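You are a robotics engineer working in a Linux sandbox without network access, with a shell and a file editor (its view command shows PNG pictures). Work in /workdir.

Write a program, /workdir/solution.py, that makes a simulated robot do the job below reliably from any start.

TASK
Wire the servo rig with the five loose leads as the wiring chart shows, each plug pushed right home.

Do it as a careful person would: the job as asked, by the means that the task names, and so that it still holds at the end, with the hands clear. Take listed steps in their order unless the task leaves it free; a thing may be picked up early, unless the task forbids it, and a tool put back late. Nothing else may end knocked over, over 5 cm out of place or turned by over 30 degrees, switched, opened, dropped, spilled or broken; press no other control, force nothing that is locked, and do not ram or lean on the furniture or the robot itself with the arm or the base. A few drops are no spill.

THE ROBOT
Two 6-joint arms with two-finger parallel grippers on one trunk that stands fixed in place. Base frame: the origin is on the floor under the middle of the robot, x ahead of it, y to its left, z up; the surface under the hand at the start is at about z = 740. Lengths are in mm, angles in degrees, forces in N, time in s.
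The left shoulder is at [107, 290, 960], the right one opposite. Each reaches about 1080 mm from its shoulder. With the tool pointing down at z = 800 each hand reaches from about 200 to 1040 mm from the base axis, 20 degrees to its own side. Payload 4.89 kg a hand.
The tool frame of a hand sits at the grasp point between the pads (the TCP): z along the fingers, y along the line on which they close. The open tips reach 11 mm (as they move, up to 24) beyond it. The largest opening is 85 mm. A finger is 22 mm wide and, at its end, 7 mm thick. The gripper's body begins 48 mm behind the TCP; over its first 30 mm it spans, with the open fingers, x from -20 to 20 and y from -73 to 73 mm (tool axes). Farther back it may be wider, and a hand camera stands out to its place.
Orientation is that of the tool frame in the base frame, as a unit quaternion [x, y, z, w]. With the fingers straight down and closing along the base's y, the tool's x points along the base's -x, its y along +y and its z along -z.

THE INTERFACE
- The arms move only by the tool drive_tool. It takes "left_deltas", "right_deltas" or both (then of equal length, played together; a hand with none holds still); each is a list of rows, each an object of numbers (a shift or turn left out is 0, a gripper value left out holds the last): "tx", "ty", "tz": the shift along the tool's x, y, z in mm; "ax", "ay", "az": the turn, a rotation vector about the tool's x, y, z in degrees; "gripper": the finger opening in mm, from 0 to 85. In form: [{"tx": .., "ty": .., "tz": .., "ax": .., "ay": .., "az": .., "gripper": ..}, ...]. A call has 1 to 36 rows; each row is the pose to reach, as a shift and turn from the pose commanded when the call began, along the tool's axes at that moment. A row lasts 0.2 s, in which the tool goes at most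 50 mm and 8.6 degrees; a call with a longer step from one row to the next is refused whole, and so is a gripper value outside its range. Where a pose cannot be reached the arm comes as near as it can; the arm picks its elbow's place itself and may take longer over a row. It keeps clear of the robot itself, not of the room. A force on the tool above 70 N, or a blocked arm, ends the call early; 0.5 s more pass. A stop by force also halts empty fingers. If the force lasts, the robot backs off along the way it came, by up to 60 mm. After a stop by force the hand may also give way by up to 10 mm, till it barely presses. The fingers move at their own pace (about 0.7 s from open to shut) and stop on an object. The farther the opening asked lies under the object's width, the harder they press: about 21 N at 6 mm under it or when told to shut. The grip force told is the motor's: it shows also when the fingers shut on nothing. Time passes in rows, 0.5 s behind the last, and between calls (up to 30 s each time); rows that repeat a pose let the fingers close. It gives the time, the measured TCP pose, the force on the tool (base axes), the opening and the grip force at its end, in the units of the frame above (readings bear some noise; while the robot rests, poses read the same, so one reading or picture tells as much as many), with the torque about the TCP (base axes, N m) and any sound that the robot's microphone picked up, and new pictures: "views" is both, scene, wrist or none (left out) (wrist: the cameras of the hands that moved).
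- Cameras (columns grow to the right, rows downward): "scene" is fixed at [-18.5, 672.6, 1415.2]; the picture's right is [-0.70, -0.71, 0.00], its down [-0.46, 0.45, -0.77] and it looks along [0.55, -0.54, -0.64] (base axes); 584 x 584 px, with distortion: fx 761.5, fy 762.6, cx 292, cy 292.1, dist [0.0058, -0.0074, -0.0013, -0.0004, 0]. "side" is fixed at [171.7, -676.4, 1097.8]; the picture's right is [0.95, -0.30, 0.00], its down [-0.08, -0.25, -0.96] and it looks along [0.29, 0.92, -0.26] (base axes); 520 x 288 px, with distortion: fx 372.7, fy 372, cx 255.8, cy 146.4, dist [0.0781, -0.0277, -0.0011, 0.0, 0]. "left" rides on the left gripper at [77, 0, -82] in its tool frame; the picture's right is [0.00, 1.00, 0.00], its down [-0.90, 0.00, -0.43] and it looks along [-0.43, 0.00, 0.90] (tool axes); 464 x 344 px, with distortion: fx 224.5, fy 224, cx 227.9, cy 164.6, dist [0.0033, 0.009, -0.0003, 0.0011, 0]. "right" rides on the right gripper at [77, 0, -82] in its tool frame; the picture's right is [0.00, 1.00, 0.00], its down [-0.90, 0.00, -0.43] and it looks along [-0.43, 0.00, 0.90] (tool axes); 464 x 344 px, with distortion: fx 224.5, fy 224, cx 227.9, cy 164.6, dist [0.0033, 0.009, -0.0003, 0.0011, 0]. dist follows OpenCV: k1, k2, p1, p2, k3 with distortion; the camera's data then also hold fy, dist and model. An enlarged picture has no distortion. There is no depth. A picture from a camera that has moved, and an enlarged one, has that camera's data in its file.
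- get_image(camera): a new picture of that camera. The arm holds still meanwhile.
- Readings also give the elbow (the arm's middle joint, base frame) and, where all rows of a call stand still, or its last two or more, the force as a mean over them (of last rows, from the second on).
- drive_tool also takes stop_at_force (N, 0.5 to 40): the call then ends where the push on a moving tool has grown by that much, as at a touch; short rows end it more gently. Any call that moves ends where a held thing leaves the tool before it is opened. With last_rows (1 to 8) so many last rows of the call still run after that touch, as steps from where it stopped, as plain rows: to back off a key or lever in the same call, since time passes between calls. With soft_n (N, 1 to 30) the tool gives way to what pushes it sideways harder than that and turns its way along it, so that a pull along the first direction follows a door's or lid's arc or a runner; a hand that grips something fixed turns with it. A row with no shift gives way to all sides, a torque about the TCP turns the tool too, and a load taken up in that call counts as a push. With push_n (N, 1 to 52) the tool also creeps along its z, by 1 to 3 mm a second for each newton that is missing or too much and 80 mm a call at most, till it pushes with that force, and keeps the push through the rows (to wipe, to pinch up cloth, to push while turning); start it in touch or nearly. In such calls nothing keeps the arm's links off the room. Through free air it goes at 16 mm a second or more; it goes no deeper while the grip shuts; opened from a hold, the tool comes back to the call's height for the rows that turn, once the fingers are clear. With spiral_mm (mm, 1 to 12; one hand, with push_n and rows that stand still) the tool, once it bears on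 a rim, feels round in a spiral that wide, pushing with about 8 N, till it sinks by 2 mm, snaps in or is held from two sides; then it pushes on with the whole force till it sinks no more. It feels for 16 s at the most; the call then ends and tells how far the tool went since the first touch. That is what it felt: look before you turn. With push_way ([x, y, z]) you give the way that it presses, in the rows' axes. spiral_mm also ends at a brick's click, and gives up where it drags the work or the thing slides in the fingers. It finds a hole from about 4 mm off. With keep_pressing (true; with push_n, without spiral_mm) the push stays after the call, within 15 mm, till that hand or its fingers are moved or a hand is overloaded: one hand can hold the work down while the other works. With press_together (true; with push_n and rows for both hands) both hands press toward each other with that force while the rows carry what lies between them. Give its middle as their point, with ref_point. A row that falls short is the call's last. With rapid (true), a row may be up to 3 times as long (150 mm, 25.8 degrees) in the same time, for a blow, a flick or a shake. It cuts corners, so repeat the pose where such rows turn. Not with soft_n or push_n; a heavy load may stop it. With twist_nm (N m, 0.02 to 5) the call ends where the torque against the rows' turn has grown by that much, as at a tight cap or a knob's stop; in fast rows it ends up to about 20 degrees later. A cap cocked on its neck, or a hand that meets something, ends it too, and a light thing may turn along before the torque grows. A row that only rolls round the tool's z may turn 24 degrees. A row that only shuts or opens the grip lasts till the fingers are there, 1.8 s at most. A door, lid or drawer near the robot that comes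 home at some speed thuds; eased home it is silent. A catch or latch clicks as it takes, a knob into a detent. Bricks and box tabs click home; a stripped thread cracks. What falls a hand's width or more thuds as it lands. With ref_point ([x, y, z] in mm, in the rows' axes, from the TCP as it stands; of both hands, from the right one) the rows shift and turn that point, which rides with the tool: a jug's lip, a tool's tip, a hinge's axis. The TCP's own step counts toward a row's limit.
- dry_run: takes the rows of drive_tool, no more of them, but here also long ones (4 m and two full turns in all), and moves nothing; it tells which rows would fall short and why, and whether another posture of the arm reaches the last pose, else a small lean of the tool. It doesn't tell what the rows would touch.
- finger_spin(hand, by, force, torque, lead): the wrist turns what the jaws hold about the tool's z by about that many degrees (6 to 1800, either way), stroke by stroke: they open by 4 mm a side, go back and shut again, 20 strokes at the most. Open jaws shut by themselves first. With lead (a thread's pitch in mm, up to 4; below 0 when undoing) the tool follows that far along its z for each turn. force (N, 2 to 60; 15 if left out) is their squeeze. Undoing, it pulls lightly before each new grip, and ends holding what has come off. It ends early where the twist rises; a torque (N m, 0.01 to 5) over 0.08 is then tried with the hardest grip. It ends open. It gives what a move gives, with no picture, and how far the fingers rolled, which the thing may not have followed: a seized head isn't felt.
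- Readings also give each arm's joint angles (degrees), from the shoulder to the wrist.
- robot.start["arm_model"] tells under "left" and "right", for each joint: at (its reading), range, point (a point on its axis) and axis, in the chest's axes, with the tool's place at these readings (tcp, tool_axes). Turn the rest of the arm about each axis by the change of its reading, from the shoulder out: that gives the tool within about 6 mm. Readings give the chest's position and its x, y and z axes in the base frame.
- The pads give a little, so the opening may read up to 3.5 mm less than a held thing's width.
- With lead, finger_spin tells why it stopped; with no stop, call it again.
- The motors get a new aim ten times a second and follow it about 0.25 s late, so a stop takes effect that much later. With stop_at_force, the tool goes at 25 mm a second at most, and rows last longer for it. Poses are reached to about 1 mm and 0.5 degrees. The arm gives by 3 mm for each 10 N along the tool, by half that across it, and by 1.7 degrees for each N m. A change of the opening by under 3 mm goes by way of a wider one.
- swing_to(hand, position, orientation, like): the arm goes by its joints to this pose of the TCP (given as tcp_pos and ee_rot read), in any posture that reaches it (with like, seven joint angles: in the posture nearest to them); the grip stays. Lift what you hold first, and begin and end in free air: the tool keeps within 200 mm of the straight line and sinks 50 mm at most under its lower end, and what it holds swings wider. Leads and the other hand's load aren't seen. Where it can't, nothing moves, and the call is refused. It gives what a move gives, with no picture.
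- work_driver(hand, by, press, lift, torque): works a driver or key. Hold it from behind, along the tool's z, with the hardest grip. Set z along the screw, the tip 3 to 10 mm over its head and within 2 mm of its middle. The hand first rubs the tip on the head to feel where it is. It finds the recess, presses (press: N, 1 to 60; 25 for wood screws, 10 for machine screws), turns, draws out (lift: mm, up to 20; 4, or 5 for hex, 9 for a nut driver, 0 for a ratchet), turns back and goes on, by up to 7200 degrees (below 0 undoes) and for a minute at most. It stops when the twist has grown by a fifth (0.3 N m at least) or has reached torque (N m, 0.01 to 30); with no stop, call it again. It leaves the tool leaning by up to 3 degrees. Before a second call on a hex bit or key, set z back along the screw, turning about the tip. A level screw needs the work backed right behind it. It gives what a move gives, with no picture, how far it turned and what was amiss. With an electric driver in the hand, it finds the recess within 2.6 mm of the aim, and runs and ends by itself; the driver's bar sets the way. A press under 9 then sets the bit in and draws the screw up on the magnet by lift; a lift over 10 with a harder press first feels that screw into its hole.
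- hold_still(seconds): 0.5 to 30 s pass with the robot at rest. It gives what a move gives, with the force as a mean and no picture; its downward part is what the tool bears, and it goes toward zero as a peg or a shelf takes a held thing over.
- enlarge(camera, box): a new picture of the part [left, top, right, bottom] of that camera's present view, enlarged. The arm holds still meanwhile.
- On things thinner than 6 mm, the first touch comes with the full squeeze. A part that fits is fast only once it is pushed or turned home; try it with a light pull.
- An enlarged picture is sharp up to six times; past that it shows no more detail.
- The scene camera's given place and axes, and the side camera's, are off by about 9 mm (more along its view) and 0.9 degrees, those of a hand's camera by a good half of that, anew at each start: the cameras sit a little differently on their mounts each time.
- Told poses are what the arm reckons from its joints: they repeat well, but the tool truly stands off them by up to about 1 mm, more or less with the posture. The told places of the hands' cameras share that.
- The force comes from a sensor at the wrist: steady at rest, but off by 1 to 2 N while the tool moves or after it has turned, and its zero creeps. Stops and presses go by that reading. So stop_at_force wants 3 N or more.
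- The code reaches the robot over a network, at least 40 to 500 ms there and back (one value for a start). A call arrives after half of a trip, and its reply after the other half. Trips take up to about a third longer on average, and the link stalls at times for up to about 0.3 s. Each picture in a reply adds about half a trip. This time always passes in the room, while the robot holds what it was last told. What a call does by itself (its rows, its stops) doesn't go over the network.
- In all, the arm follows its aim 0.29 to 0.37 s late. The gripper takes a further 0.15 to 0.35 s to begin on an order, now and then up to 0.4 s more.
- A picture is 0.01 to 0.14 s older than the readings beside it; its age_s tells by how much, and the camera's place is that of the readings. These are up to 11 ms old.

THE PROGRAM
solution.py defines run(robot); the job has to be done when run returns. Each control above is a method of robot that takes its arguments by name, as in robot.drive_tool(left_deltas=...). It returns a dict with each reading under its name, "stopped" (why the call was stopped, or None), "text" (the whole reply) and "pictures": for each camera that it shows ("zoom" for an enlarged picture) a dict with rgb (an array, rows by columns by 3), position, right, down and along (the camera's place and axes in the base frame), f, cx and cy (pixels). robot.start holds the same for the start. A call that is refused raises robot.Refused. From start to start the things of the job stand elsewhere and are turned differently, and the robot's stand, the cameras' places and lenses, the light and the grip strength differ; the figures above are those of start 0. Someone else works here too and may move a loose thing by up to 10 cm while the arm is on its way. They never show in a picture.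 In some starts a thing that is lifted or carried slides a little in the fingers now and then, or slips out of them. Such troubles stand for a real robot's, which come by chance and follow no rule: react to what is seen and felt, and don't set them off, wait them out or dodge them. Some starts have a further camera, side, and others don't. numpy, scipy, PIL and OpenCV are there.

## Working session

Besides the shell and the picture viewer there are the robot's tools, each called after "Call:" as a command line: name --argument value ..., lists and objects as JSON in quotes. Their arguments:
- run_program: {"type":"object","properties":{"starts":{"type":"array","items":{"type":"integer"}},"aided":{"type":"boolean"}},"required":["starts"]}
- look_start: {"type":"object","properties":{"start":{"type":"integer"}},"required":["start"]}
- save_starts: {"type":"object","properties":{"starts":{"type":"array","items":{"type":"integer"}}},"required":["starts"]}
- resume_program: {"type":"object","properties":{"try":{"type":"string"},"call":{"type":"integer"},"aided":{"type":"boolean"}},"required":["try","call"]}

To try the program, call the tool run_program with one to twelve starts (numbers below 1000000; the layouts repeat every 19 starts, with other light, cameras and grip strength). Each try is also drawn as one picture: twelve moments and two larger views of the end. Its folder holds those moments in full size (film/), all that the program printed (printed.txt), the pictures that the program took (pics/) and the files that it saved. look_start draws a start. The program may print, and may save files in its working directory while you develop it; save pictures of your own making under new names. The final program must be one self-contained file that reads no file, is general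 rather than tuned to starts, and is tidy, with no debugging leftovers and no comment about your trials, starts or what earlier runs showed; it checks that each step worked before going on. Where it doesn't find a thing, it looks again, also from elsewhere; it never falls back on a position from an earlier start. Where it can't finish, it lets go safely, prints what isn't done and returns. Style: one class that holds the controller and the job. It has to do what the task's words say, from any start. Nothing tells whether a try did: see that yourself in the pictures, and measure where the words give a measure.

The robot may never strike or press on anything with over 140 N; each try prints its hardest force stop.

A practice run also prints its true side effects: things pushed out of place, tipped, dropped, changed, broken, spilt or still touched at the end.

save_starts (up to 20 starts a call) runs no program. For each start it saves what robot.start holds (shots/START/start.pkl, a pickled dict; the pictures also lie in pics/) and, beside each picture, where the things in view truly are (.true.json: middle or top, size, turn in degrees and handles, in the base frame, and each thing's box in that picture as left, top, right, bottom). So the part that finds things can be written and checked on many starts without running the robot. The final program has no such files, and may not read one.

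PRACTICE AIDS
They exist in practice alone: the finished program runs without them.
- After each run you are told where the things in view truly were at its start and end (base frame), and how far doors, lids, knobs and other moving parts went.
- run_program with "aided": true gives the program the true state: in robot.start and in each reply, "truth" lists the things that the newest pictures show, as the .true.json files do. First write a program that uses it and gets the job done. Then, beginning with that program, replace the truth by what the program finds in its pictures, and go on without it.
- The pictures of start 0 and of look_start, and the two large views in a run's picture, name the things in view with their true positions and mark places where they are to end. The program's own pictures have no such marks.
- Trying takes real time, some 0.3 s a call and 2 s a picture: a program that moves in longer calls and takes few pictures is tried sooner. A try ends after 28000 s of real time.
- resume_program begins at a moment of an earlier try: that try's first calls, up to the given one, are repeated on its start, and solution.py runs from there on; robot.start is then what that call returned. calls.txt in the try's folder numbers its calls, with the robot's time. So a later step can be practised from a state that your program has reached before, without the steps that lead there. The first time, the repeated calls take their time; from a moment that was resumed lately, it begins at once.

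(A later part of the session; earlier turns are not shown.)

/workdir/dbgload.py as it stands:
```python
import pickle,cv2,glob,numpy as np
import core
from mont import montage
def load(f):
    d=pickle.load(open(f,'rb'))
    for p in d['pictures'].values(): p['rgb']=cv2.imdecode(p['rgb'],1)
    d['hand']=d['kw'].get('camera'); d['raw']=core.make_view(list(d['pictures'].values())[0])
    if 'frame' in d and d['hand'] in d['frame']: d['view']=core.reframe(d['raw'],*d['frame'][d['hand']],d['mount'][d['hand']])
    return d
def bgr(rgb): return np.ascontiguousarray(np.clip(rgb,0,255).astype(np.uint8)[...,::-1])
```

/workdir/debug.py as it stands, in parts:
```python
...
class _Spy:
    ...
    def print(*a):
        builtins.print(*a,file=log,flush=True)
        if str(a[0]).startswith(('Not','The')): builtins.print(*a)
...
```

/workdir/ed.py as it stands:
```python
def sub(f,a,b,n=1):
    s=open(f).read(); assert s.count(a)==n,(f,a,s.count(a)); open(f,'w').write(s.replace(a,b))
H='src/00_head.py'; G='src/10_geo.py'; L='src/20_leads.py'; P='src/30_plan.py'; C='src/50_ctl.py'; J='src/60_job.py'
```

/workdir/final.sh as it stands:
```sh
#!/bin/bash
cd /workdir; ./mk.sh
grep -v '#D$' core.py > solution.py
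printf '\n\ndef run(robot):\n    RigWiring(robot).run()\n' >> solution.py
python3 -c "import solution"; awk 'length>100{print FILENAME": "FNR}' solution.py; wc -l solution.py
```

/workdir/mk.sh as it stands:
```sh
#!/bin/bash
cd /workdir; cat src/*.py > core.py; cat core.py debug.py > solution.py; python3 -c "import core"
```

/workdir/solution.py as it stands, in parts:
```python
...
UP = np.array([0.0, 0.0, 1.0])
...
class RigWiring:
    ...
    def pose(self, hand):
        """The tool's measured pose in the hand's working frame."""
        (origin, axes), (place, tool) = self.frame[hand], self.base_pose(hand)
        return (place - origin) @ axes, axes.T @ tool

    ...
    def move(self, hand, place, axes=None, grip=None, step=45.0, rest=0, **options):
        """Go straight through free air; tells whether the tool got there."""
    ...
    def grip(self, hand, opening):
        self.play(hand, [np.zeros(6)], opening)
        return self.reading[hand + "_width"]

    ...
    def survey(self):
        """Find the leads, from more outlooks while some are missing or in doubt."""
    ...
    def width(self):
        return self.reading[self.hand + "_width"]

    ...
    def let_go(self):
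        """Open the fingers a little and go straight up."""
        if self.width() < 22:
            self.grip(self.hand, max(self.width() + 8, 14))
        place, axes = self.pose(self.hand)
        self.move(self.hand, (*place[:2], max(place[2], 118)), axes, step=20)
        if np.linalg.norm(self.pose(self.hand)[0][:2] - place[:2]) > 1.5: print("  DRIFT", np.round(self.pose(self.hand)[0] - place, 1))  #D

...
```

```bash
cd /workdir && ls runs/037_start5 | head -50; sed -n 1,200p runs/037_start5/log.txt | cut -c1-160 | head -150
```

```text
calls.txt
film
film.png
log.txt
p003_calibrate.pkl
p005_calibrate.pkl
p007_calibrate.pkl
p009_calibrate.pkl
p011_calibrate.pkl
p013_calibrate.pkl
p015_calibrate.pkl
p017_calibrate.pkl
p020_calibrate.pkl
p022_calibrate.pkl
p024_calibrate.pkl
p026_calibrate.pkl
p028_calibrate.pkl
p030_calibrate.pkl
p032_calibrate.pkl
p034_calibrate.pkl
p036_survey.pkl
p037_survey.pkl
p040_hover.pkl
p053_survey.pkl
p054_survey.pkl
p057_hover.pkl
p061_seen_in_hand.pkl
p066_seen_in_hand.pkl
p073_check_socket.pkl
p075_survey.pkl
p076_survey.pkl
p078_hover.pkl
p083_seen_in_hand.pkl
p088_seen_in_hand.pkl
p098_survey.pkl
p099_survey.pkl
p102_hover.pkl
p115_survey.pkl
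p116_survey.pkl
p119_hover.pkl
p130_survey.pkl
p131_survey.pkl
p133_hover.pkl
p139_seen_in_hand.pkl
p144_seen_in_hand.pkl
p151_check_socket.pkl
p153_survey.pkl
p154_survey.pkl
p157_hover.pkl
p162_seen_in_hand.pkl
  ranked [(18.0, 'ELBOW OUT>'), (18.2, 'ELBOW OUT>'), (18.8, 'ELBOW OUT>')]
55 ELBOW OUT > [-114. -154.   -1.] grip 3 3.0 28 room 6.5 snag 0.0 
  hover [-0.8  0.5  0.  -0.4  0. ] 1.0
  down [-0.2  0.3 -0. ] [-0.1 -0.1  0.4]
  width 16.0
  lay down at [-220. -185.    7.   12.    0.]
  ranked [(14.9, 'STOP'), (15.1, 'CONTROLLER BUS'), (15.4, 'CONTROLLER POWER>')]
101 STOP  [-83. 179.  -9.] grip 3 3.0 28 room 22.1 snag 0.0 
  hover [ 0.3 -0.2  0.  -0.5  0. ] 1.0
  down [ 0.1 -0.3 -0. ] [-0.1 -0.1  0.1]
  width 16.0
  slide 0.4 [ 0.2 -0.1 -0.4]
  push -5.0 [-6.   0.6 -0.1] [-5.5  2.9  1.2] 
  push 7 [0.7 0.5 0.1] [-20.6   3.2   4.9] heard: snap
  eased [ 0.6  0.5 -0.1] [-3.7  1.9  0.2]
  check STOP 0.8
  ranked [(14.1, 'CONTROLLER STOP'), (15.7, 'CONTROLLER BUS'), (15.7, 'SHOULDER OUT')]
159 CONTROLLER STOP  [-99.  75. -57.] grip 3 3.0 28 room 9.4 snag 0.0 
  hover [-0.4  0.8  0.  -0.3  0. ] 1.0
  down [ 0.7  0.2 -0. ] [-0.1  0.2  0.1]
  width 16.0
  high
  slide -0.4 [-0.   0.6  0.4]
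FAKE
  lay down at [-95. 127.   7. -45.   0.]
  high
  ranked [(13.6, 'SHOULDER IN>'), (13.6, 'SHOULDER IN>'), (14.1, 'CONTROLLER STOP')]
213 SHOULDER IN > [-31. -37.  -6.] grip 3 3.0 28 room 13.3 snag 0.0 
  hover [-1.4  0.3  0.  -1.2  0. ] 1.0
  down [ 0.6 -0.4 -0.3] [ 0.2 -0.3 -0.3]
  width 16.0
  lay down at [-195.   -7.    7.  -12.    0.]
  ranked [(10.7, 'CONTROLLER STOP'), (11.7, 'SHOULDER OUT'), (11.8, 'CONTROLLER BUS')]
258 CONTROLLER STOP  [-95. 127. -45.] grip 3 3.0 28 room 33.0 snag 0.0 
STOPPED 125 move<_bending<take_step<wire stopped in row 9 (left hand): the force on the tool changed by as much as was asked; the commanded pose now li
BEND CONTROLLER STOP up 44 16.0
  ranked [(10.8, 'CONTROLLER STOP'), (11.8, 'SHOULDER OUT'), (11.8, 'CONTROLLER BUS')]
298 CONTROLLER STOP  [-84. 120. -35.] grip 3 3.0 28 room 32.4 snag 0.0 
  TILT hover 106
  hover [-0.3 -1.3  0.  -7.4  0. ] 1.0
  down [ 0.1 -0.2 -0. ] [0.4 0.2 0. ]
  pinch 16.0 4.1
  stroked [ 0.2 -0.5 -1.6] [ 1.2 -0.7  3.7]
  width 16.0
  high
  slide -0.1 [-0.3  0.2  0.2]
  push -5.0 [-6.1  0.7  0.1] [-3.6  1.1  1.2] 
  push 7 [1.1 0.5 0. ] [-19.    4.3   3.6] heard: snap
  eased [ 0.9  0.6 -0.2] [-1.1  0.6  0. ]
  check CONTROLLER STOP 0.7
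  ranked [(9.6, 'SHOULDER OUT'), (9.6, 'CONTROLLER BUS'), (9.9, 'SHOULDER IN')]
349 SHOULDER OUT  [ -29. -140.  -15.] grip 3 3.0 28 room 5.6 snag 0.0 
  hover [-1.3  0.4  0.  -1.2  0. ] 1.0
  down [ 0.3 -0.5 -0.2] [0.2 0.  0.2]
  width 16.0
  slide -0.0 [-0.2 -0.2 -0.4]
  push -3.0 [-5.5  0.1  0.1] [-6.8  1.6  1.5] 
  push 7 [0.2 0.2 0.1] [-20.2  -0.4   5. ] heard: snap
  eased [-0.1  0.2 -0.1] [-1.1  0.1 -0.5]
  check SHOULDER OUT 0.5
  ranked [(8.2, 'ELBOW IN'), (8.4, 'WRIST IN'), (9.2, 'CONTROLLER BUS')]
396 ELBOW IN  [ -49. -207.  -15.] grip 3 3.0 28 room 25.1 snag 0.0 
  hover [-0.3  0.   0.  -0.6  0. ] 1.0
  down [-0.1  0.2  0.3] [ 0.6 -0.3 -0.1]
  width 16.0
  slide -0.1 [ 0.2 -0.3  0. ]
FAKE
  lay down at [ -70. -192.    7.  -26.    0.]
  ranked [(8.3, 'ELBOW IN'), (8.5, 'WRIST IN'), (9.3, 'CONTROLLER BUS')]
438 ELBOW IN  [ -69. -192.  -25.] grip 3 3.0 28 room 33.4 snag 0.0 
  hover [-0.4 -0.1  0.  -0.9  0. ] 1.0
  down [ 0.5  0.2 -0.3] [0.2 0.3 0.1]
  pinch 16.0 3.6
  stroked [ 0.2  0.2 -1.6] [ 0.  -0.3  4.6]
  width 16.0
  slide 0.1 [ 0.1  0.  -0.2]
FAKE
  lay down at [ -70. -192.    7.  -26.    0.]
  ranked [(8.4, 'WRIST IN'), (9.2, 'ELBOW IN'), (9.3, 'CONTROLLER BUS')]
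485 WRIST IN  [-148. -229.   28.] grip 3 3.0 28 room 32.0 snag 0.0 
STOPPED 234 move<_bending<take_step<wire stopped in row 9 (right hand): the force on the tool changed by as much as was asked; the commanded pose now l
BEND WRIST IN up 44 16.0
  ranked [(8.5, 'WRIST IN'), (9.3, 'CONTROLLER BUS'), (9.4, 'ELBOW IN')]
519 WRIST IN  [-136. -227.   24.] grip 3 3.0 28 room 30.8 snag 0.0 
  TILT hover 107
  hover [1.3 2.2 0.  8.9 0. ] 1.0
  down [-0.   0.4 -0.5] [ 0.2  0.3 -0.2]
  width 16.0
  TILT seen_in_hand 107
  TILT seen_in_hand 106
  slide 0.7 [-0.2  0.2  0. ]
  push -3.0 [-5.7  0.1 -1.1] [-8.8 -0.4  0.5] 
  push 7 [-1.3 -0.1 -4.3] [-21.9   0.   -5.1] 
  eased [-1.7 -0.2 -4.6] [-3.9  0.8  0.3]
  lay down at [ -70. -289.    7.  -34.    0.]
STOPPED 261 move<lay_down<plug_in<_bending stopped in row 5 (right hand): the force on the tool changed by as much as was asked; the commanded pose now l
  check WRIST IN inf
  ranked [(8.4, 'ELBOW IN'), (8.4, 'CONTROLLER BUS'), (8.5, 'WRIST IN')]
570 ELBOW IN  [ -70. -192.  -26.] grip 3 3.0 28 room 32.6 snag 0.0 
  hover [-0.1 -0.2  0.  -0.6  0. ] 1.0
  down [ 0.4  0.2 -0. ] [-0.7 -0.1 -0.1]
  pinch 16.0 4.5
  stroked [ 0.1  0.2 -1.6] [-0.1 -0.1  5.5]
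  width 16.0
  high
  slide 0.1 [ 0.2 -0.7 -0.3]
FAKE
  lay down at [ -70. -192.    7.  -26.    0.]
  high
  ranked [(8.4, 'CONTROLLER BUS'), (8.5, 'WRIST IN'), (8.7, 'SHOULDER IN')]
620 CONTROLLER BUS  [-102.   46.  -29.] grip 3 3.0 28 room 30.6 snag 0.0 
  hover [-0.7 -0.6  0.  -0.4  0. ] 1.0
  down [ 0.1  0.1 -0.1] [ 0.  -0.3  0. ]
  width 16.0
  slide -0.5 [ 0.3 -0.4  0. ]
FAKE
  lay down at [-70.  66.   7.  26.   0.]
  ranked [(18.7, 'SHOULDER IN>'), (18.8, 'SHOULDER IN>'), (19.1, 'SHOULDER IN>')]
662 SHOULDER IN > [-312.  124. -122.] grip 3 3.0 28 room 30.9 snag 0.0 NOT FREE
  pull 13 [-265.  183.    0.] 44 to [-125.  143.] -38
STOPPED 316 move<hover<draw_out<take_step stopped in row 3 (right hand): the held thing left the tool; the commanded pose is now the measured one
  TILT hover 103
survey: blue 4 plugs
  ranked [(27.3, 'CONTROLLER BUS>'), (27.9, 'CONTROLLER BUS>'), (29.2, 'CONTROLLER BUS>')]
692 CONTROLLER BUS > [-314.  415.  -58.] grip 3 3.0 28 room -12.7 snag 0.0 NOT FREE
692 CONTROLLER BUS > [-314.  415.  -58.] grip 3 3.0 28 room -12.7 snag 0.0 NOT FREE
692 CONTROLLER BUS > [-314.  415.  -58.] grip 3 3.0 28 room -12.7 snag 0.0 NOT FREE
692 WRIST IN  [ -69. -287.   -1.] grip 3 3.0 28 room 28.1 snag 0.0 
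  TILT hover 106
  hover [ 1.9  1.6  0.  11.6  0. ] 1.0
  down [-0.2 -0.   0.7] [0.2 0.1 0.5]
  pinch 16.0 3.1
  stroked [-0.3 -0.8 -2.2] [ 0.8 -0.1  2.7]
  width 16.0
  slide 0.7 [ 0.1  0.  -0.1]
  push -3.0 [-4.9  0.2 -0.7] [-5.   0.1 -2. ] 
  push 7 [ 1.9  0.3 -0.7] [-13.5   0.9   0.9] heard: snap
  eased [ 1.6  0.4 -0.9] [-1.4  0.2 -1.3]
  check WRIST IN 0.2
survey: blue 4 plugs
  ranked [(28.8, 'SHOULDER IN>'), (30.2, 'CONTROLLER BUS>'), (30.3, 'CONTROLLER BUS>')]
754 SHOULDER IN > [-322.  395. -102.] grip 3 3.0 28 room -12.6 snag 0.0 NOT FREE
754 CONTROLLER BUS > [-316.  413. -144.] grip 3 3.0 28 room -12.6 snag 0.0 NOT FREE
754 CONTROLLER BUS > [-316.  413. -144.] grip 3 3.0 28 room -12.6 snag 0.0 NOT FREE
754 CONTROLLER BUS > [-316.  413. -144.] grip 3 3.0 28 room -12.6 snag 0.0 NOT FREE
754 ELBOW OUT > [-196. -162.   89.] grip 3 3.0 28 room 18.2 snag 0.0 
  hover [-0.3  1.5  0.   0.7  0. ] 1.0
  down [ 0.7  0.2 -0.3] [-0.1 -0.1  0.1]
  pinch 16.0 3.5
  stroked [ 0.7  0.5 -1.7] [-0.7 -0.3  4.6]
```

```bash
cd /workdir && cat > t36.py <<'E'
import glob,pickle,numpy as np
v=[]
for f in sorted(glob.glob('runs/03[3-7]*/p*_survey.pkl')+glob.glob('runs/03[3-7]*/p*_check_socket.pkl')):
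    d=pickle.load(open(f,'rb')); h=d['kw']['camera']; r=d['reading']
    v.append((r[h+'_grip_force'],r[h+'_width'],f))
v.sort(reverse=True); print(len(v)); print(*v[:8],sep='\n')
E
python3 t36.py; sed -n 300,320p runs/037_start5/calls.txt | cut -c1-260; cat resume.py
```

```text
950
(10.3, 28.4, 'runs/037_start5/p315_survey.pkl')
(10.3, 28.4, 'runs/037_start5/p314_survey.pkl')
(0.2, 26.1, 'runs/034_start14/p205_survey.pkl')
(0.2, 26.1, 'runs/034_start14/p204_survey.pkl')
(0.2, 26.0, 'runs/037_start2473/p081_survey.pkl')
(0.2, 26.0, 'runs/037_start2473/p080_survey.pkl')
(0.2, 26.0, 'runs/037_start2473/p066_survey.pkl')
(0.2, 26.0, 'runs/037_start2473/p065_survey.pkl')
300 641.6 s drive_tool
301 642.9 s drive_tool
302 644.6 s drive_tool
303 646.3 s drive_tool
304 646.5 s enlarge
305 648.4 s drive_tool
306 649.5 s drive_tool
307 650.8 s drive_tool
308 652.5 s drive_tool
309 654.0 s drive_tool
310 655.9 s drive_tool
311 657.4 s drive_tool
312 659.4 s drive_tool
313 662.1 s drive_tool
314 662.3 s enlarge
315 662.6 s enlarge
316 671.8 s drive_tool
317 672.0 s enlarge
318 673.6 s drive_tool
319 674.7 s drive_tool
320 676.0 s drive_tool
"""resume.py run call [max cycles]: solution that goes on from the survey after that call"""
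from dbgload import *
import sys,subprocess
subprocess.run('./mk.sh')
num=lambda f:int(f.split('/p')[-1].split('_')[0])
d,call=sys.argv[1],int(sys.argv[2])
f=[f for f in sorted(glob.glob(d+'/p*_survey.pkl'),key=num) if num(f)>call][0]
x=load(f); print(f,x['hand'],x['seated'])
A=lambda a:'np.array(%r)'%(np.asarray(a).tolist(),)
src=open('solution.py').read()
src=src.replace("    j.run()\n",f'''    j.frame={{{",".join(f"{h!r}:({A(v[0])},{A(v[1])})" for h,v in x['frame'].items())}}}
    j.mount={{{",".join(f"{h!r}:{A(v)}" for h,v in x['mount'].items())}}}
    j.seated={x['seated']!r}; j.hand={x['hand']!r}; spy.n={call}
    for _ in range({sys.argv[3] if len(sys.argv)>3 else 12}):
        j.survey()
        if not j.undone() or not j.take_step(): break
    else: j.survey()
    print('seated',len(j.seated),j.sitting_out)
''')
open('solution.py','w').write(src)
```

```bash
cd /workdir && python3 - <<'E'
from ed import *
sub(J,'''        """Open the fingers a little and go straight up."""
        if self.width() < 22:
            self.grip(self.hand, max(self.width() + 8, 14))
        place, axes = self.pose(self.hand)
''','''        """Open the fingers a little, wider if a plug wedges between them, and go straight up."""
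        if self.width() < 22:
            self.grip(self.hand, max(self.width() + 8, 14))
        place, axes = self.pose(self.hand)
        for wider in (40, 60):
            self.move(self.hand, place + 25 * UP, axes, step=13)
            if self.reading[self.hand + "_grip_force"] < 2:
                break
            print("  WEDGED", self.width(), self.reading[self.hand + "_grip_force"])  #D
            self.move(self.hand, place + 2 * UP, axes, step=4, stop_at_force=6)
            self.grip(self.hand, wider)
''')
sub('lg.py',"'DROP',","'DROP','WEDGED',")
E
python3 resume.py runs/037_start5 310 3 && python3 - <<'E'
s=open('/workdir/solution.py').read()
s=s.replace("    for _ in range(3):\n        j.survey()","    print('before',j.width(),j.reading['right_grip_force'],j.pose('right')[0]); j.let_go(); print('after',j.width(),j.reading['right_grip_force'],j.pose('right')[0])\n    for _ in range(3):\n        j.survey()")
open('/workdir/solution.py','w').write(s)
E
tail -12 solution.py | cut -c1-200
```

```text
runs/037_start5/p314_survey.pkl right {'STOP': 'yellow', 'CONTROLLER STOP': 'yellow', 'SHOULDER OUT': 'blue'}
        if str(a[0]).startswith(('Not','The')): builtins.print(*a)
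    np.set_printoptions(suppress=True,precision=1)
    spy=_Spy(robot); j=RigWiring(spy); spy.job=j
    j.frame={'left':(np.array([508.7353287182657, -1.162165990500998, 739.2078203750549]),np.array([[0.9999987897797524, 0.001555776021983871, 0.0], [-0.001555776021983871, 0.9999987897797524, 0.0], [
    j.mount={'left':np.array([8.473292101561036, -2.5176500284249603, -4.611711421652204, 0.1578644854681439, 0.2254925086464562, -0.02317773486242854]),'right':np.array([0.20497682328038708, 0.156439
    j.seated={'STOP': 'yellow', 'CONTROLLER STOP': 'yellow', 'SHOULDER OUT': 'blue'}; j.hand='right'; spy.n=310
    print('before',j.width(),j.reading['right_grip_force'],j.pose('right')[0]); j.let_go(); print('after',j.width(),j.reading['right_grip_force'],j.pose('right')[0])
    for _ in range(3):
        j.survey()
        if not j.undone() or not j.take_step(): break
    else: j.survey()
    print('seated',len(j.seated),j.sitting_out)
```

Call:
resume_program --try "037_start5" --call 310 --aided true

```text
start 5: the program ran to its end; ended at 797 s after 79 calls; force stops 0; side effects: none; picture: runs/038_start5/film.png
truly, at the start (base frame, mm): yellow lead middle [312.0, 143.0, 743.0]; yellow plug middle [427.0, 179.0, 747.0], turned -100.0 degrees; yellow plug middle [408.0, 70.0, 747.0], turned -100.0 degrees; red lead middle [363.0, 248.0, 743.0]; red plug middle [444.0, 307.0, 747.0], turned -74.0 degrees; red plug middle [463.0, 239.0, 747.0], turned -74.0 degrees; blue lead middle [390.0, 12.0, 743.0]; blue plug middle [487.0, 34.0, 747.0], turned -98.0 degrees; blue plug middle [477.0, -36.0, 747.0], turned -98.0 degrees; blue lead middle [379.0, -147.0, 743.0]; blue plug middle [478.0, -139.0, 747.0], turned -106.0 degrees; blue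 plug middle [459.0, -206.0, 747.0], turned -106.0 degrees; blue lead middle [299.0, -186.0, 744.0]; blue plug middle [394.0, -153.0, 747.0], turned -92.0 degrees; blue plug middle [389.0, -224.0, 747.0], turned -91.0 degrees; rig stop button middle [548.0, 335.0, 813.0], slid to -0.0 (shut 0.0, open 5.0)
truly, at the end (base frame, mm): yellow lead middle [399.0, 234.0, 758.0]; yellow plug middle [497.0, 335.0, 770.0], turned -90.0 degrees; yellow plug middle [497.0, 130.0, 770.0], turned -90.0 degrees; red lead middle [363.0, 248.0, 743.0]; red plug middle [444.0, 307.0, 747.0], turned -74.0 degrees; red plug middle [463.0, 239.0, 747.0], turned -74.0 degrees; blue lead middle [406.0, -11.0, 755.0]; blue plug middle [496.0, 40.0, 770.0], turned -90.0 degrees; blue plug middle [496.0, -66.0, 770.0], turned -90.0 degrees; blue lead middle [405.0, -145.0, 756.0]; blue plug middle [496.0, -104.0, 770.0], turned -90.0 degrees; blue plug middle [496.0, -186.0, 770.0], turned -90.0 degrees; blue lead middle [315.0, -281.0, 743.0]; blue plug middle [309.0, -161.0, 747.0], turned -20.0 degrees; blue plug middle [439.0, -286.0, 750.0], turned -79.0 degrees; rig stop button middle [548.0, 335.0, 813.0], slid to -0.0 (shut 0.0, open 5.0)
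truly, parts that move: rig stop button slides from 0 (shut) to 5 (open) mm: -0 at the start, -0 to -0 on the way, -0 at the end
```

```bash
cd /workdir && cat runs/038_start5/log.txt | cut -c1-170; cat src/30_plan.py
```

```text
before 16.0 21.8 [-72.7  64.3  27.8]
  WEDGED 28.4 10.8
after 40.4 0.1 [-73.1  64.5 118.1]
  ranked [(7.3, 'ELBOW IN'), (8.3, 'CONTROLLER BUS'), (8.4, 'WRIST IN')]
669 ELBOW IN  [ -70. -192.  -25.] grip 3 3.0 28 room 32.9 snag 0.0 
  hover [ 0.1 -0.1  0.  -0.8  0. ] 1.0
  down [0.  0.1 0.8] [-0.3  0.3  0. ]
  width 16.0
  high
  slide 0.6 [0.1 0.1 0.1]
  push -3.0 [-5.   0.1 -0.4] [-6.5  1.   1.7] 
  push 7 [ 0.9  0.1 -0.2] [-18.7  -0.9   5. ] heard: snap
  eased [ 0.6 -0.  -0.4] [-1.3  0.1 -0.7]
  check ELBOW IN 0.2
  ranked [(7.3, 'CONTROLLER BUS'), (7.4, 'ELBOW OUT'), (7.7, 'WRIST IN')]
713 CONTROLLER BUS  [-69.  67. -14.] grip 3 3.0 28 room 31.7 snag 0.0 
  hover [-0.6 -0.6  0.  -0.1  0. ] 1.0
  down [ 0.3 -0.4 -0.3] [-0.1 -0.1  0.1]
  width 16.0
  slide 0.3 [0.1 0.1 0.2]
  push -3.0 [-5.6  0.4  0.2] [-6.6 -0.1  1.4] 
  push 7 [0.1 0.5 0.2] [-19.1  -1.5   3.8] heard: snap
  eased [-0.1  0.5 -0.1] [-0.9 -0.  -0.6]
  check CONTROLLER BUS 0.6
  ranked [(6.6, 'SHOULDER IN'), (7.6, 'ELBOW OUT'), (7.9, 'WRIST IN')]
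754 SHOULDER IN  [-178.  -47.  -72.] grip 3 3.0 28 room 33.2 snag 0.0 
  hover [-0.5 -0.4  0.   0.2  0. ] 1.0
  down [ 0.2 -0.3 -0.3] [-0.1  0.5  0.5]
  width 16.0
  slide 0.2 [ 0.1 -0.4 -0.2]
  push -3.0 [-5.1  0.1  0. ] [-8.3 -0.2  1.3] 
  push 7 [0.2 0.1 0. ] [-20.2  -0.7   4.7] heard: snap
  eased [-0.1  0.1 -0.3] [-1.1 -0.7 -0.9]
  check SHOULDER IN 0.6
seated 6 set()


# ---------------------------------------------------------------- room for the hand

def home_pose(socket):
    return np.array([-BODY[0] / 2, SOCKETS[socket][0], SOCKET_HEIGHT, 0.0, 0.0])


def home_boot(socket):
    return home_pose(socket)[:2] + [BOOT_END, 0]


def distances(points, others):
    """Level distances from each of some points to each of some others."""
    return cdist(points[:, :2], others[:, :2])


def cable_heights(ends, count):
    """How high two plugs hold up the points of the cable between them."""
    reach = np.arange(count) * TRACE_STEP
    height = np.full(count, CABLE_RADIUS)
    for end, distance in zip(ends, (reach, reach[::-1])):
        rise = end.pose[2] - CABLE_RADIUS
        share = np.minimum(distance / (45.0 * rise ** 0.25), 1)
        height += rise * (1 - share) ** 3 * (1 + 3 * share)
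    return height


def cable_points(top, lead):
    """A traced cable's points in space."""
    height = cable_heights(lead.ends, len(lead.course))
    share = (top.place[2] - height) / (top.place[2] - top.z)
    return np.c_[top.place[:2] + (lead.course - top.place[:2]) * share[:, None], height]


def from_end(lead, end):
    """The same lead, told from this end on."""
    return lead if end == 0 else changed(lead, ends=lead.ends[::-1], points=lead.points[::-1])


def ends_in(lead):
    return sum(end.socket is not None for end in lead.ends)


def plug_tops(plug):
    """Points (x, y, top) that cover a plug from its boot to its tip."""
    tip = BODY[0] / 2 + TIP_LENGTH[plug.colour]
    body = [(x, y, 7.0) for x in np.linspace(-11.2, 11.2, 7) for y in (-6.2, -2, 2, 6.2)]
    ends = [(x, y, 4.0) for x in (-21, -16, 16, tip - 3) for y in (-2.2, 2.2)]
    return plug.pose[:3] + np.array(body + ends) @ plug_axes(plug.pose[3]).T


def lead_tops(lead):
    return np.vstack([lead.points + [0, 0, CABLE_RADIUS]] + [plug_tops(end) for end in lead.ends])


def rig_tops():
    face = [(1.8, y, 58.0) for y in np.arange(-380.0, 380.0, 4)]
    board = [(-0.2, y, 8.0) for y in np.arange(-400.0, 400.0, 4)]
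    button = np.c_[LANDMARKS[0][1][:2] + 18 * direction(np.arange(0, 360, 20.0)), np.full(18, 84)]
    return np.vstack([face, board, button])


def lies_on(other, lead):
    """Whether another lead's cable was seen to pass over this one's cable or plugs anywhere."""
    crossings, count = ndimage.label(cdist(other.course, lead.course) < 2.9, np.ones((3, 3)))
    places = [np.nonzero(crossings == k + 1) for k in range(count)]
    on_plugs = [other.glow[distances(other.points, plug_tops(end)).min(1) < 2.9]
                for end in lead.ends]
    return (any(other.glow[theirs].min() > lead.glow[mine].min() for theirs, mine in places)
            or any(len(glow) and glow.min() > 0.3 for glow in on_plugs))


def draped_tops(other, lead):
    """The tops of another lead, with its cable raised wherever it may lie across this one."""
    below, tops, count = lead_tops(lead), lead_tops(other), len(other.points)
    if other.number not in lead.under:
        return tops
    below = below[below[:, 2] < 16]
    humps = np.where(distances(other.points, below) < 2.9, below[:, 2], 0).max(1) + 2 * CABLE_RADIUS
    apart = abs(np.arange(count)[:, None] - np.arange(count)) * TRACE_STEP
    tops[:count, 2] = np.maximum(tops[:count, 2], (humps - 0.2 * apart).max(1))
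    return tops


def own_tops(lead):
    """What the hand may meet at a lead's first plug, apart from other leads."""
    return np.vstack([rig_tops(), lead.points[6:] + [0, 0, CABLE_RADIUS], plug_tops(lead.ends[1])])


def clearance(tops, grip):
    """How far the open hand stays from the points that reach up to its parts."""
    local = (tops[:, :2] - grip.place[:2]) @ turn("z", grip.heading)[:2, :2]
    least = 100.0
    for back, front, side, bottom in HAND_OUTLINE:
        tall = local[tops[:, 2] > grip.place[2] + bottom - 0.5]
        beyond = np.c_[np.maximum(back - tall[:, 0], tall[:, 0] - front),
                       abs(tall[:, 1]) - side - grip.opening / 2]
        gaps = np.linalg.norm(np.maximum(beyond, 0), axis=1) + np.minimum(beyond.max(1), 0)
        least = min(least, gaps.min(initial=np.inf) - CABLE_RADIUS)
    return least


def trouble(room, doubt):
    """From 0 with ample room to BLOCKED with none, where places are known to within doubt."""
    return BLOCKED * np.exp(-max(room + 1, 0) / doubt)


def body_grip(pose, back=3.0, lift=3.0, opening=24.0):
    """A grip this far behind a plug's middle, with the fingertips this far over its underside."""
    place = np.r_[pose[:2] - back * direction(pose[3]), pose[2] - BODY[2] / 2 + lift]
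    return SimpleNamespace(place=place, heading=pose[3], back=back, lift=lift, opening=opening)


def best_grip(tops, pose, doubt=2.0):
    """The grip on a plug's body that is firmest and has most room, with its cost."""
    best = SimpleNamespace(cost=np.inf)
    tops = tops[np.linalg.norm(tops[:, :2] - pose[:2], axis=1) < 130]
    for back, lift, opening in itertools.product((3, 5.5, 8), (3.0, 5.5), (28, 22)):
        cost = 0.2 * (back - 3) + 0.4 * (lift - 3) + 0.1 * (28 - opening)
        if cost < best.cost:
            grip = body_grip(pose, back, lift, opening)
            grip.room = clearance(tops, grip)
            grip.cost = cost + trouble(grip.room, doubt)
            best = min(best, grip, key=lambda choice: choice.cost)
    return best


def snags(lead, other):
    """For each point of a lead, the trouble that comes of its passing there under another.

    With its plugs on either side of the other's loop, it hooks that loop when it is lifted, and
    has to be long enough for the way round it, though the crossing gives towards the sockets.
    """
    crossing = distances(lead.points, other.points).min(1) < 2.9
    crossing[0] |= distances(plug_tops(lead.ends[0]), other.points).min() < 2.9
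    crossing[int(0.6 * len(crossing)) * (other.number in lead.under):] = False
    boots = np.array([home_boot(end.goal) for end in lead.ends])
    way = (distances(lead.points, boots).sum(1) + distances(other.points, boots).sum(1).min()) / 2
    tight = np.clip(1 + (way - CABLE_LENGTH[lead.colour]) / 60, 0, 1)
    loop = other.points[:, :2].astype(np.float32)
    inside = all(cv2.pointPolygonTest(loop, (min(end.pose[0], -45.0), end.pose[1]), True) > 10
                 for end in lead.ends)
    return crossing * (1.5 + BLOCKED * tight * (0.1, 0.4, 0.9)[0 if inside else ends_in(other)])


def crosses_itself(lead):
    return np.triu(distances(lead.points, lead.points) < 2.9, 10).any()


# ---------------------------------------------------------------- the order of the work

def assign_sockets(leads):
    """Give every plug its socket, so that the leads move least and need not cross themselves."""
    def way(plug, socket):
        if plug.socket is not None:
            return 0.0 if plug.socket == socket else 1e4
        return np.linalg.norm(plug.pose[:2] - home_pose(socket)[:2]) ** 2 / 100

    def best_way(lead, left, right):
        natural = (left, right) if lead.turn > 0 else (right, left)
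        return min((extra + sum(map(way, lead.ends, sockets)), sockets)
                   for extra, sockets in ((0, natural), (1500, natural[::-1])))

    for colour in TIP_LENGTH:
        group = [lead for lead in leads if lead.colour == colour]
        rows = [row[1:] for row in CHART if row[0] == colour]
        choices = [[best_way(lead, *row) for lead, row in zip(group, order)]
                   for order in itertools.permutations(rows)]
        for lead, (_, sockets) in zip(group, min(choices, key=lambda c: sum(w for w, _ in c))):
            for end, socket in zip(lead.ends, sockets):
                end.goal = socket


def moved(lead, pose, socket=None):
    """How a lead will lie with its first plug at a pose: the cable is a spring that drags."""
    plug, partner = lead.ends
    pieces = 15
    lengths = np.r_[np.full(pieces, CABLE_LENGTH[lead.colour] / pieces), -BOOT_END]
    before = resample(lead.points, pieces + 1)[:, :2]
    now = np.r_[wrap(plug.pose[3]) + 180, bearing(np.diff(before, axis=0)), partner.pose[3]]
    now = np.unwrap(now, period=360)
    drag = np.minimum(np.linspace(0, 2, pieces + 1), 1)[:, None] ** 2 / 160
    slide, swivel = (0.5, 1.0) if partner.socket else (16.0, 40.0)

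    def course(headings):
        steps = np.vstack([BOOT_END * direction(pose[3]), lengths[:, None] * direction(headings)])
        return pose[:2] + np.cumsum(steps, 0)

    def strain(headings):
        nodes = course(headings)
        return np.r_[(np.diff(headings, prepend=pose[3] + 180) - np.diff(now)) / 10,
                     (drag * (nodes[:-1] - before)).ravel(), (nodes[-1] - partner.pose[:2]) / slide,
                     (headings[-1] - now[-1]) / swivel]

    headings = least_squares(strain, now[1:], method="lm", ftol=1e-4).x
    nodes = course(headings)
    ends = [changed(plug, pose=pose, socket=socket),
            changed(partner, pose=np.r_[nodes[-1], partner.pose[2], wrap(headings[-1]), 0])]
    points = resample(nodes[:-1], len(lead.points))
    return changed(lead, ends=ends, points=np.c_[points, cable_heights(ends, len(points))])


def plugged_in(lead, end):
    """How a lead will lie with this end in its socket."""
    goal = lead.ends[end].goal
    return from_end(moved(from_end(lead, end), home_pose(goal), goal), end)


def sweeps_plug(lead, after):
    """Whether another lead's loose plug lies where this cable passes on its way to a new shape."""
    swept = cv2.convexHull(np.vstack([lead.points, after.points])[:, :2].astype(np.float32))
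    return any(cv2.pointPolygonTest(swept, tuple(plug.pose[:2]), True) > -30
               for other in lead.others for plug in other.ends if not plug.socket)


def carry_heights(lead, start, pose):
    """Low, but as high as the cable allows where it would else sweep another lead's plug along."""
    partner = lead.ends[1]
    spans = np.linalg.norm([start[:2], pose[:2]] - partner.pose[:2], axis=1)
    slack = np.maximum((0.75 * CABLE_LENGTH[lead.colour]) ** 2 - spans ** 2, 0)
    highest = 200 if partner.socket and sweeps_plug(lead, moved(lead, pose)) else 80
    return np.clip(SOCKET_HEIGHT + np.sqrt(slack), 80, highest)


def spot_cost(lead, tops, pose):
    """How bad a place this is for a lead's first plug, among things with these tops."""
    plug, partner = lead.ends
    span = np.linalg.norm(pose[:2] - partner.pose[:2]) / CABLE_LENGTH[lead.colour]
    margin = min(pose[0] - TABLE_EDGE - 30, 430 - abs(pose[1]), lead.reach(pose))
    return (trouble(clearance(tops, body_grip(pose, opening=28)), 12) + 3 * trouble(margin, 15)
            + trouble(WRIST_RANGE - abs(wrap(pose[3])), 25) + 25 * max(0, 0.25 - span)
            + 40 * max(0, span - 0.75) + np.linalg.norm(pose[:2] - home_boot(plug.goal)) / 150)


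def spot_tops(lead):
    """What a lead's first plug has to keep clear of, now and once the rig is wired."""
    leads = lead.others + [each.wired for each in lead.others + [lead]]
    return np.vstack([rig_tops(), plug_tops(lead.ends[1])] + [lead_tops(each) for each in leads])


def goal_side(lead):
    """1 if a lead's first plug is to go left of the other, else -1."""
    return np.sign(SOCKETS[lead.ends[0].goal][0] - SOCKETS[lead.ends[1].goal][0])


def all_spots(lead):
    """Poses on the table for a lead's first plug that leave its cable in an open bow."""
    partner, side = lead.ends[1], goal_side(lead)
    return [np.array([x, partner.pose[1] + side * gap, BODY[2] / 2, side * min(45, 0.3 * gap), 0])
            for x in range(-70, -230, -25) for gap in range(40, 221, 12)]


def free_spots(lead):
    """Spots that are out of the way for a lead's first plug, well apart and the best first."""
    tops, spots = spot_tops(lead), []
    for pose in sorted(all_spots(lead), key=lambda pose: spot_cost(lead, tops, pose)):
        if all(np.linalg.norm(pose[:2] - spot[:2]) > 45 for spot in spots):
            spots.append(pose)
    return spots


def nearby_spot(lead):
    """A spot near by for a first plug in the hand, from which it can be picked up again at once."""
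    plug, partner = lead.ends
    tops = np.vstack([rig_tops(), plug_tops(partner)] + [lead_tops(each) for each in lead.others])

    def cost(pose):
        way, gap = np.linalg.norm(pose[:2] - plug.pose[:2]), abs(pose[1] - partner.pose[1])
        return spot_cost(lead, tops, pose) + way / 60 + max(0, 80 - gap) / 15

    return min(all_spots(lead), key=cost)


def turning_spot(lead):
    """Where the hand takes a first plug that it holds tip inwards, so as not to loop the cable."""
    headings = np.unwrap(bearing(np.diff(lead.points, axis=0)), period=360)
    twist = headings[-1] - headings[0] - 180 * goal_side(lead) - wrap(lead.ends[1].pose[3])
    spot = next(spot for spot in free_spots(lead) if spot[0] < -110)
    return np.r_[spot[:3], 120 * np.sign(twist), 0]


def rank_steps(leads):
    """Possible steps as (cost, lead's index, end, spot), by the best order of work after each.

    With no spot, the step plugs that end in; with one, it lays the plug there to make way.
    A lead's stage is the set of its ends that will have been plugged in from now on.
    A lead that is moved is taken to come down on all others.
    """
    layouts = list(leads)

    @functools.cache
    def shape(index, stage):
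        if not stage:
            return layouts[index]
        return plugged_in(shape(index, stage - {max(stage)}), max(stage))

    def foreseen(index, stage):
        return 7.0 if stage else 2.0 * (index >= len(leads))

    @functools.cache
    def alone(index, stage, end):
        lead, after = from_end(shape(index, stage), end), shape(index, stage | {end})
        plug, partner = lead.ends
        dragged = np.linalg.norm(after.ends[1 - end].pose[:2] - partner.pose[:2])
        return (best_grip(own_tops(lead), plug.pose, 2.0 + foreseen(index, stage)).cost
                + trouble(min(WRIST_RANGE - abs(wrap(plug.pose[3])), lead.reach(plug.pose)), 15)
                + dragged / 40 + 6 * crosses_itself(after))

    @functools.cache
    def beside(index, stage, end, in_hand, other_index, other_stage):
        lead, other = from_end(shape(index, stage), end), shape(other_index, other_stage)
        if distances(lead.points, other.points).min() > 100:
            return 0.0
        if foreseen(other_index, other_stage) and not in_hand:
            lead = changed(lead, under={other.number})
        doubt = 2.0 + foreseen(index, stage) + foreseen(other_index, other_stage)
        return (best_grip(draped_tops(other, lead), lead.ends[0].pose, doubt).cost
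                + snags(lead, other).max())

    @functools.cache
    def half_done(index, stage):
        return ends_in(shape(index, stage)) == 1

    def among(state, place, end, last):
        return sum(beside(*state[place], end, place == last, *other)
                   for other in state if other != state[place])

    def steps(state, last):
        for place, (index, stage) in enumerate(state):
            for end in (0, 1):
                if end not in stage and layouts[index].ends[end].socket is None:
                    after = state[:place] + ((index, stage | {end}),) + state[place + 1:]
                    begun = sum(half_done(*pair) for pair in after)
                    cost = alone(index, stage, end) + among(state, place, end, last) + 0.5 * begun
                    yield cost + 0.95 * least(after, place), place, end, None

    @functools.cache
    def least(state, last):
        return min((step[0] for step in steps(state, last)), default=0.0)

    now = tuple((index, frozenset()) for index in range(len(leads)))
    ranked = list(steps(now, None))
    loose = len(ranked)
    for place, end in itertools.product(range(len(leads)), (0, 1)):
        lead = from_end(leads[place], end)
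        hooked = sum(3 + 3 * ends_in(other) for other in lead.others if snags(lead, other).any())
        cost = ((7.0 if lead.ends[0].socket else 2.5) + hooked + among(now, place, end, None)
                + best_grip(own_tops(lead), lead.ends[0].pose).cost)
        if cost + 0.4 * loose < least(now, None):
            for spot in free_spots(lead)[:3]:
                layouts.append(from_end(moved(lead, spot), end))
                after = now[:place] + ((len(layouts) - 1, frozenset()),) + now[place + 1:]
                risk = 6 * crosses_itself(layouts[-1]) + 1.5 * sweeps_plug(lead, layouts[-1])
                ranked.append((cost + risk + least(after, place), place, end, spot))
    return ranked


# ---------------------------------------------------------------- freeing a plug

def cable_grip(lead, missed):
    """A grip on a lead's cable, near its first plug but behind what snags it, or None.

    It keeps off the places where a grip has missed before.
    """
    points, best = lead.points, None
    fixed = np.vstack([rig_tops()] + [plug_tops(end) for end in lead.ends]
                      + [draped_tops(other, lead) for other in lead.others])
    snag = np.max([np.zeros(len(points))] + [snags(lead, other) for other in lead.others], 0)
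    for k in range(4, int(0.6 * len(points))):
        far = abs(np.arange(len(points)) - k) > 7
        heading = bearing(points[k - 3] - points[k + 3])
        grip = SimpleNamespace(place=np.r_[points[k, :2], 0.0], opening=16.0, index=k,
                               heading=heading if abs(heading) < 110 else wrap(heading + 180))
        room = clearance(np.vstack([fixed, points[far] + [0, 0, CABLE_RADIUS]]), grip)
        grip.cost = (k * TRACE_STEP / 30 + trouble(room, 3) + snag[k:].max()
                     + sum(trouble(np.linalg.norm(grip.place - place), 15) for place in missed))
        if min(room, lead.reach(grip.place)) > 0 and (best is None or grip.cost < best.cost):
            best = grip
    return best


def plan_pull(lead, grip):
    """Where to draw a gripped cable so that its plug trails out to a free spot: place and turn."""
    plug = lead.ends[0]
    start, tail = grip.place[:2], np.linalg.norm(plug.pose[:2] - grip.place[:2])
    along = bearing(lead.points[grip.index - 3] - lead.points[grip.index + 3])
    tops = np.vstack([rig_tops()] + [lead_tops(other) for other in lead.others])
    around, options = spot_tops(lead), []
    for length, swerve in itertools.product(range(40, 161, 15), range(-75, 76, 15)):
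        place = start - length * direction(along + swerve)
        heading = bearing(plug.pose[:2] - place)
        pose = np.r_[place + tail * direction(heading), BODY[2] / 2, heading, 0]
        rotation = wrap(heading - along)
        way = [changed(grip, place=np.r_[start + share * (place - start), PULL_HEIGHT], opening=4,
                       heading=grip.heading + share * rotation) for share in (0.25, 0.5, 0.75, 1)]
        crossed = distances(np.linspace(place, pose[:2], 30), tops).min() < 3
        cost = (spot_cost(lead, around, pose) + length / 80 + abs(swerve) / 60 + 4 * crossed
                + trouble(min(clearance(tops, passing) for passing in way), 3)
                + 3 * trouble(min(place[0] - TABLE_EDGE, lead.reach(place)), 15)
                + BLOCKED * (abs(grip.heading + rotation) > WRIST_RANGE))
        options.append((cost, place, rotation))
    return min(options, key=lambda option: option[0])[1:]
```

```bash
cd /workdir && ./final.sh && cp solution.py final_039.py && rm -rf src_039 && cp -r src src_039 && grep -n '#D\|pickle\|open(' solution.py
```

```text
1459 solution.py
```

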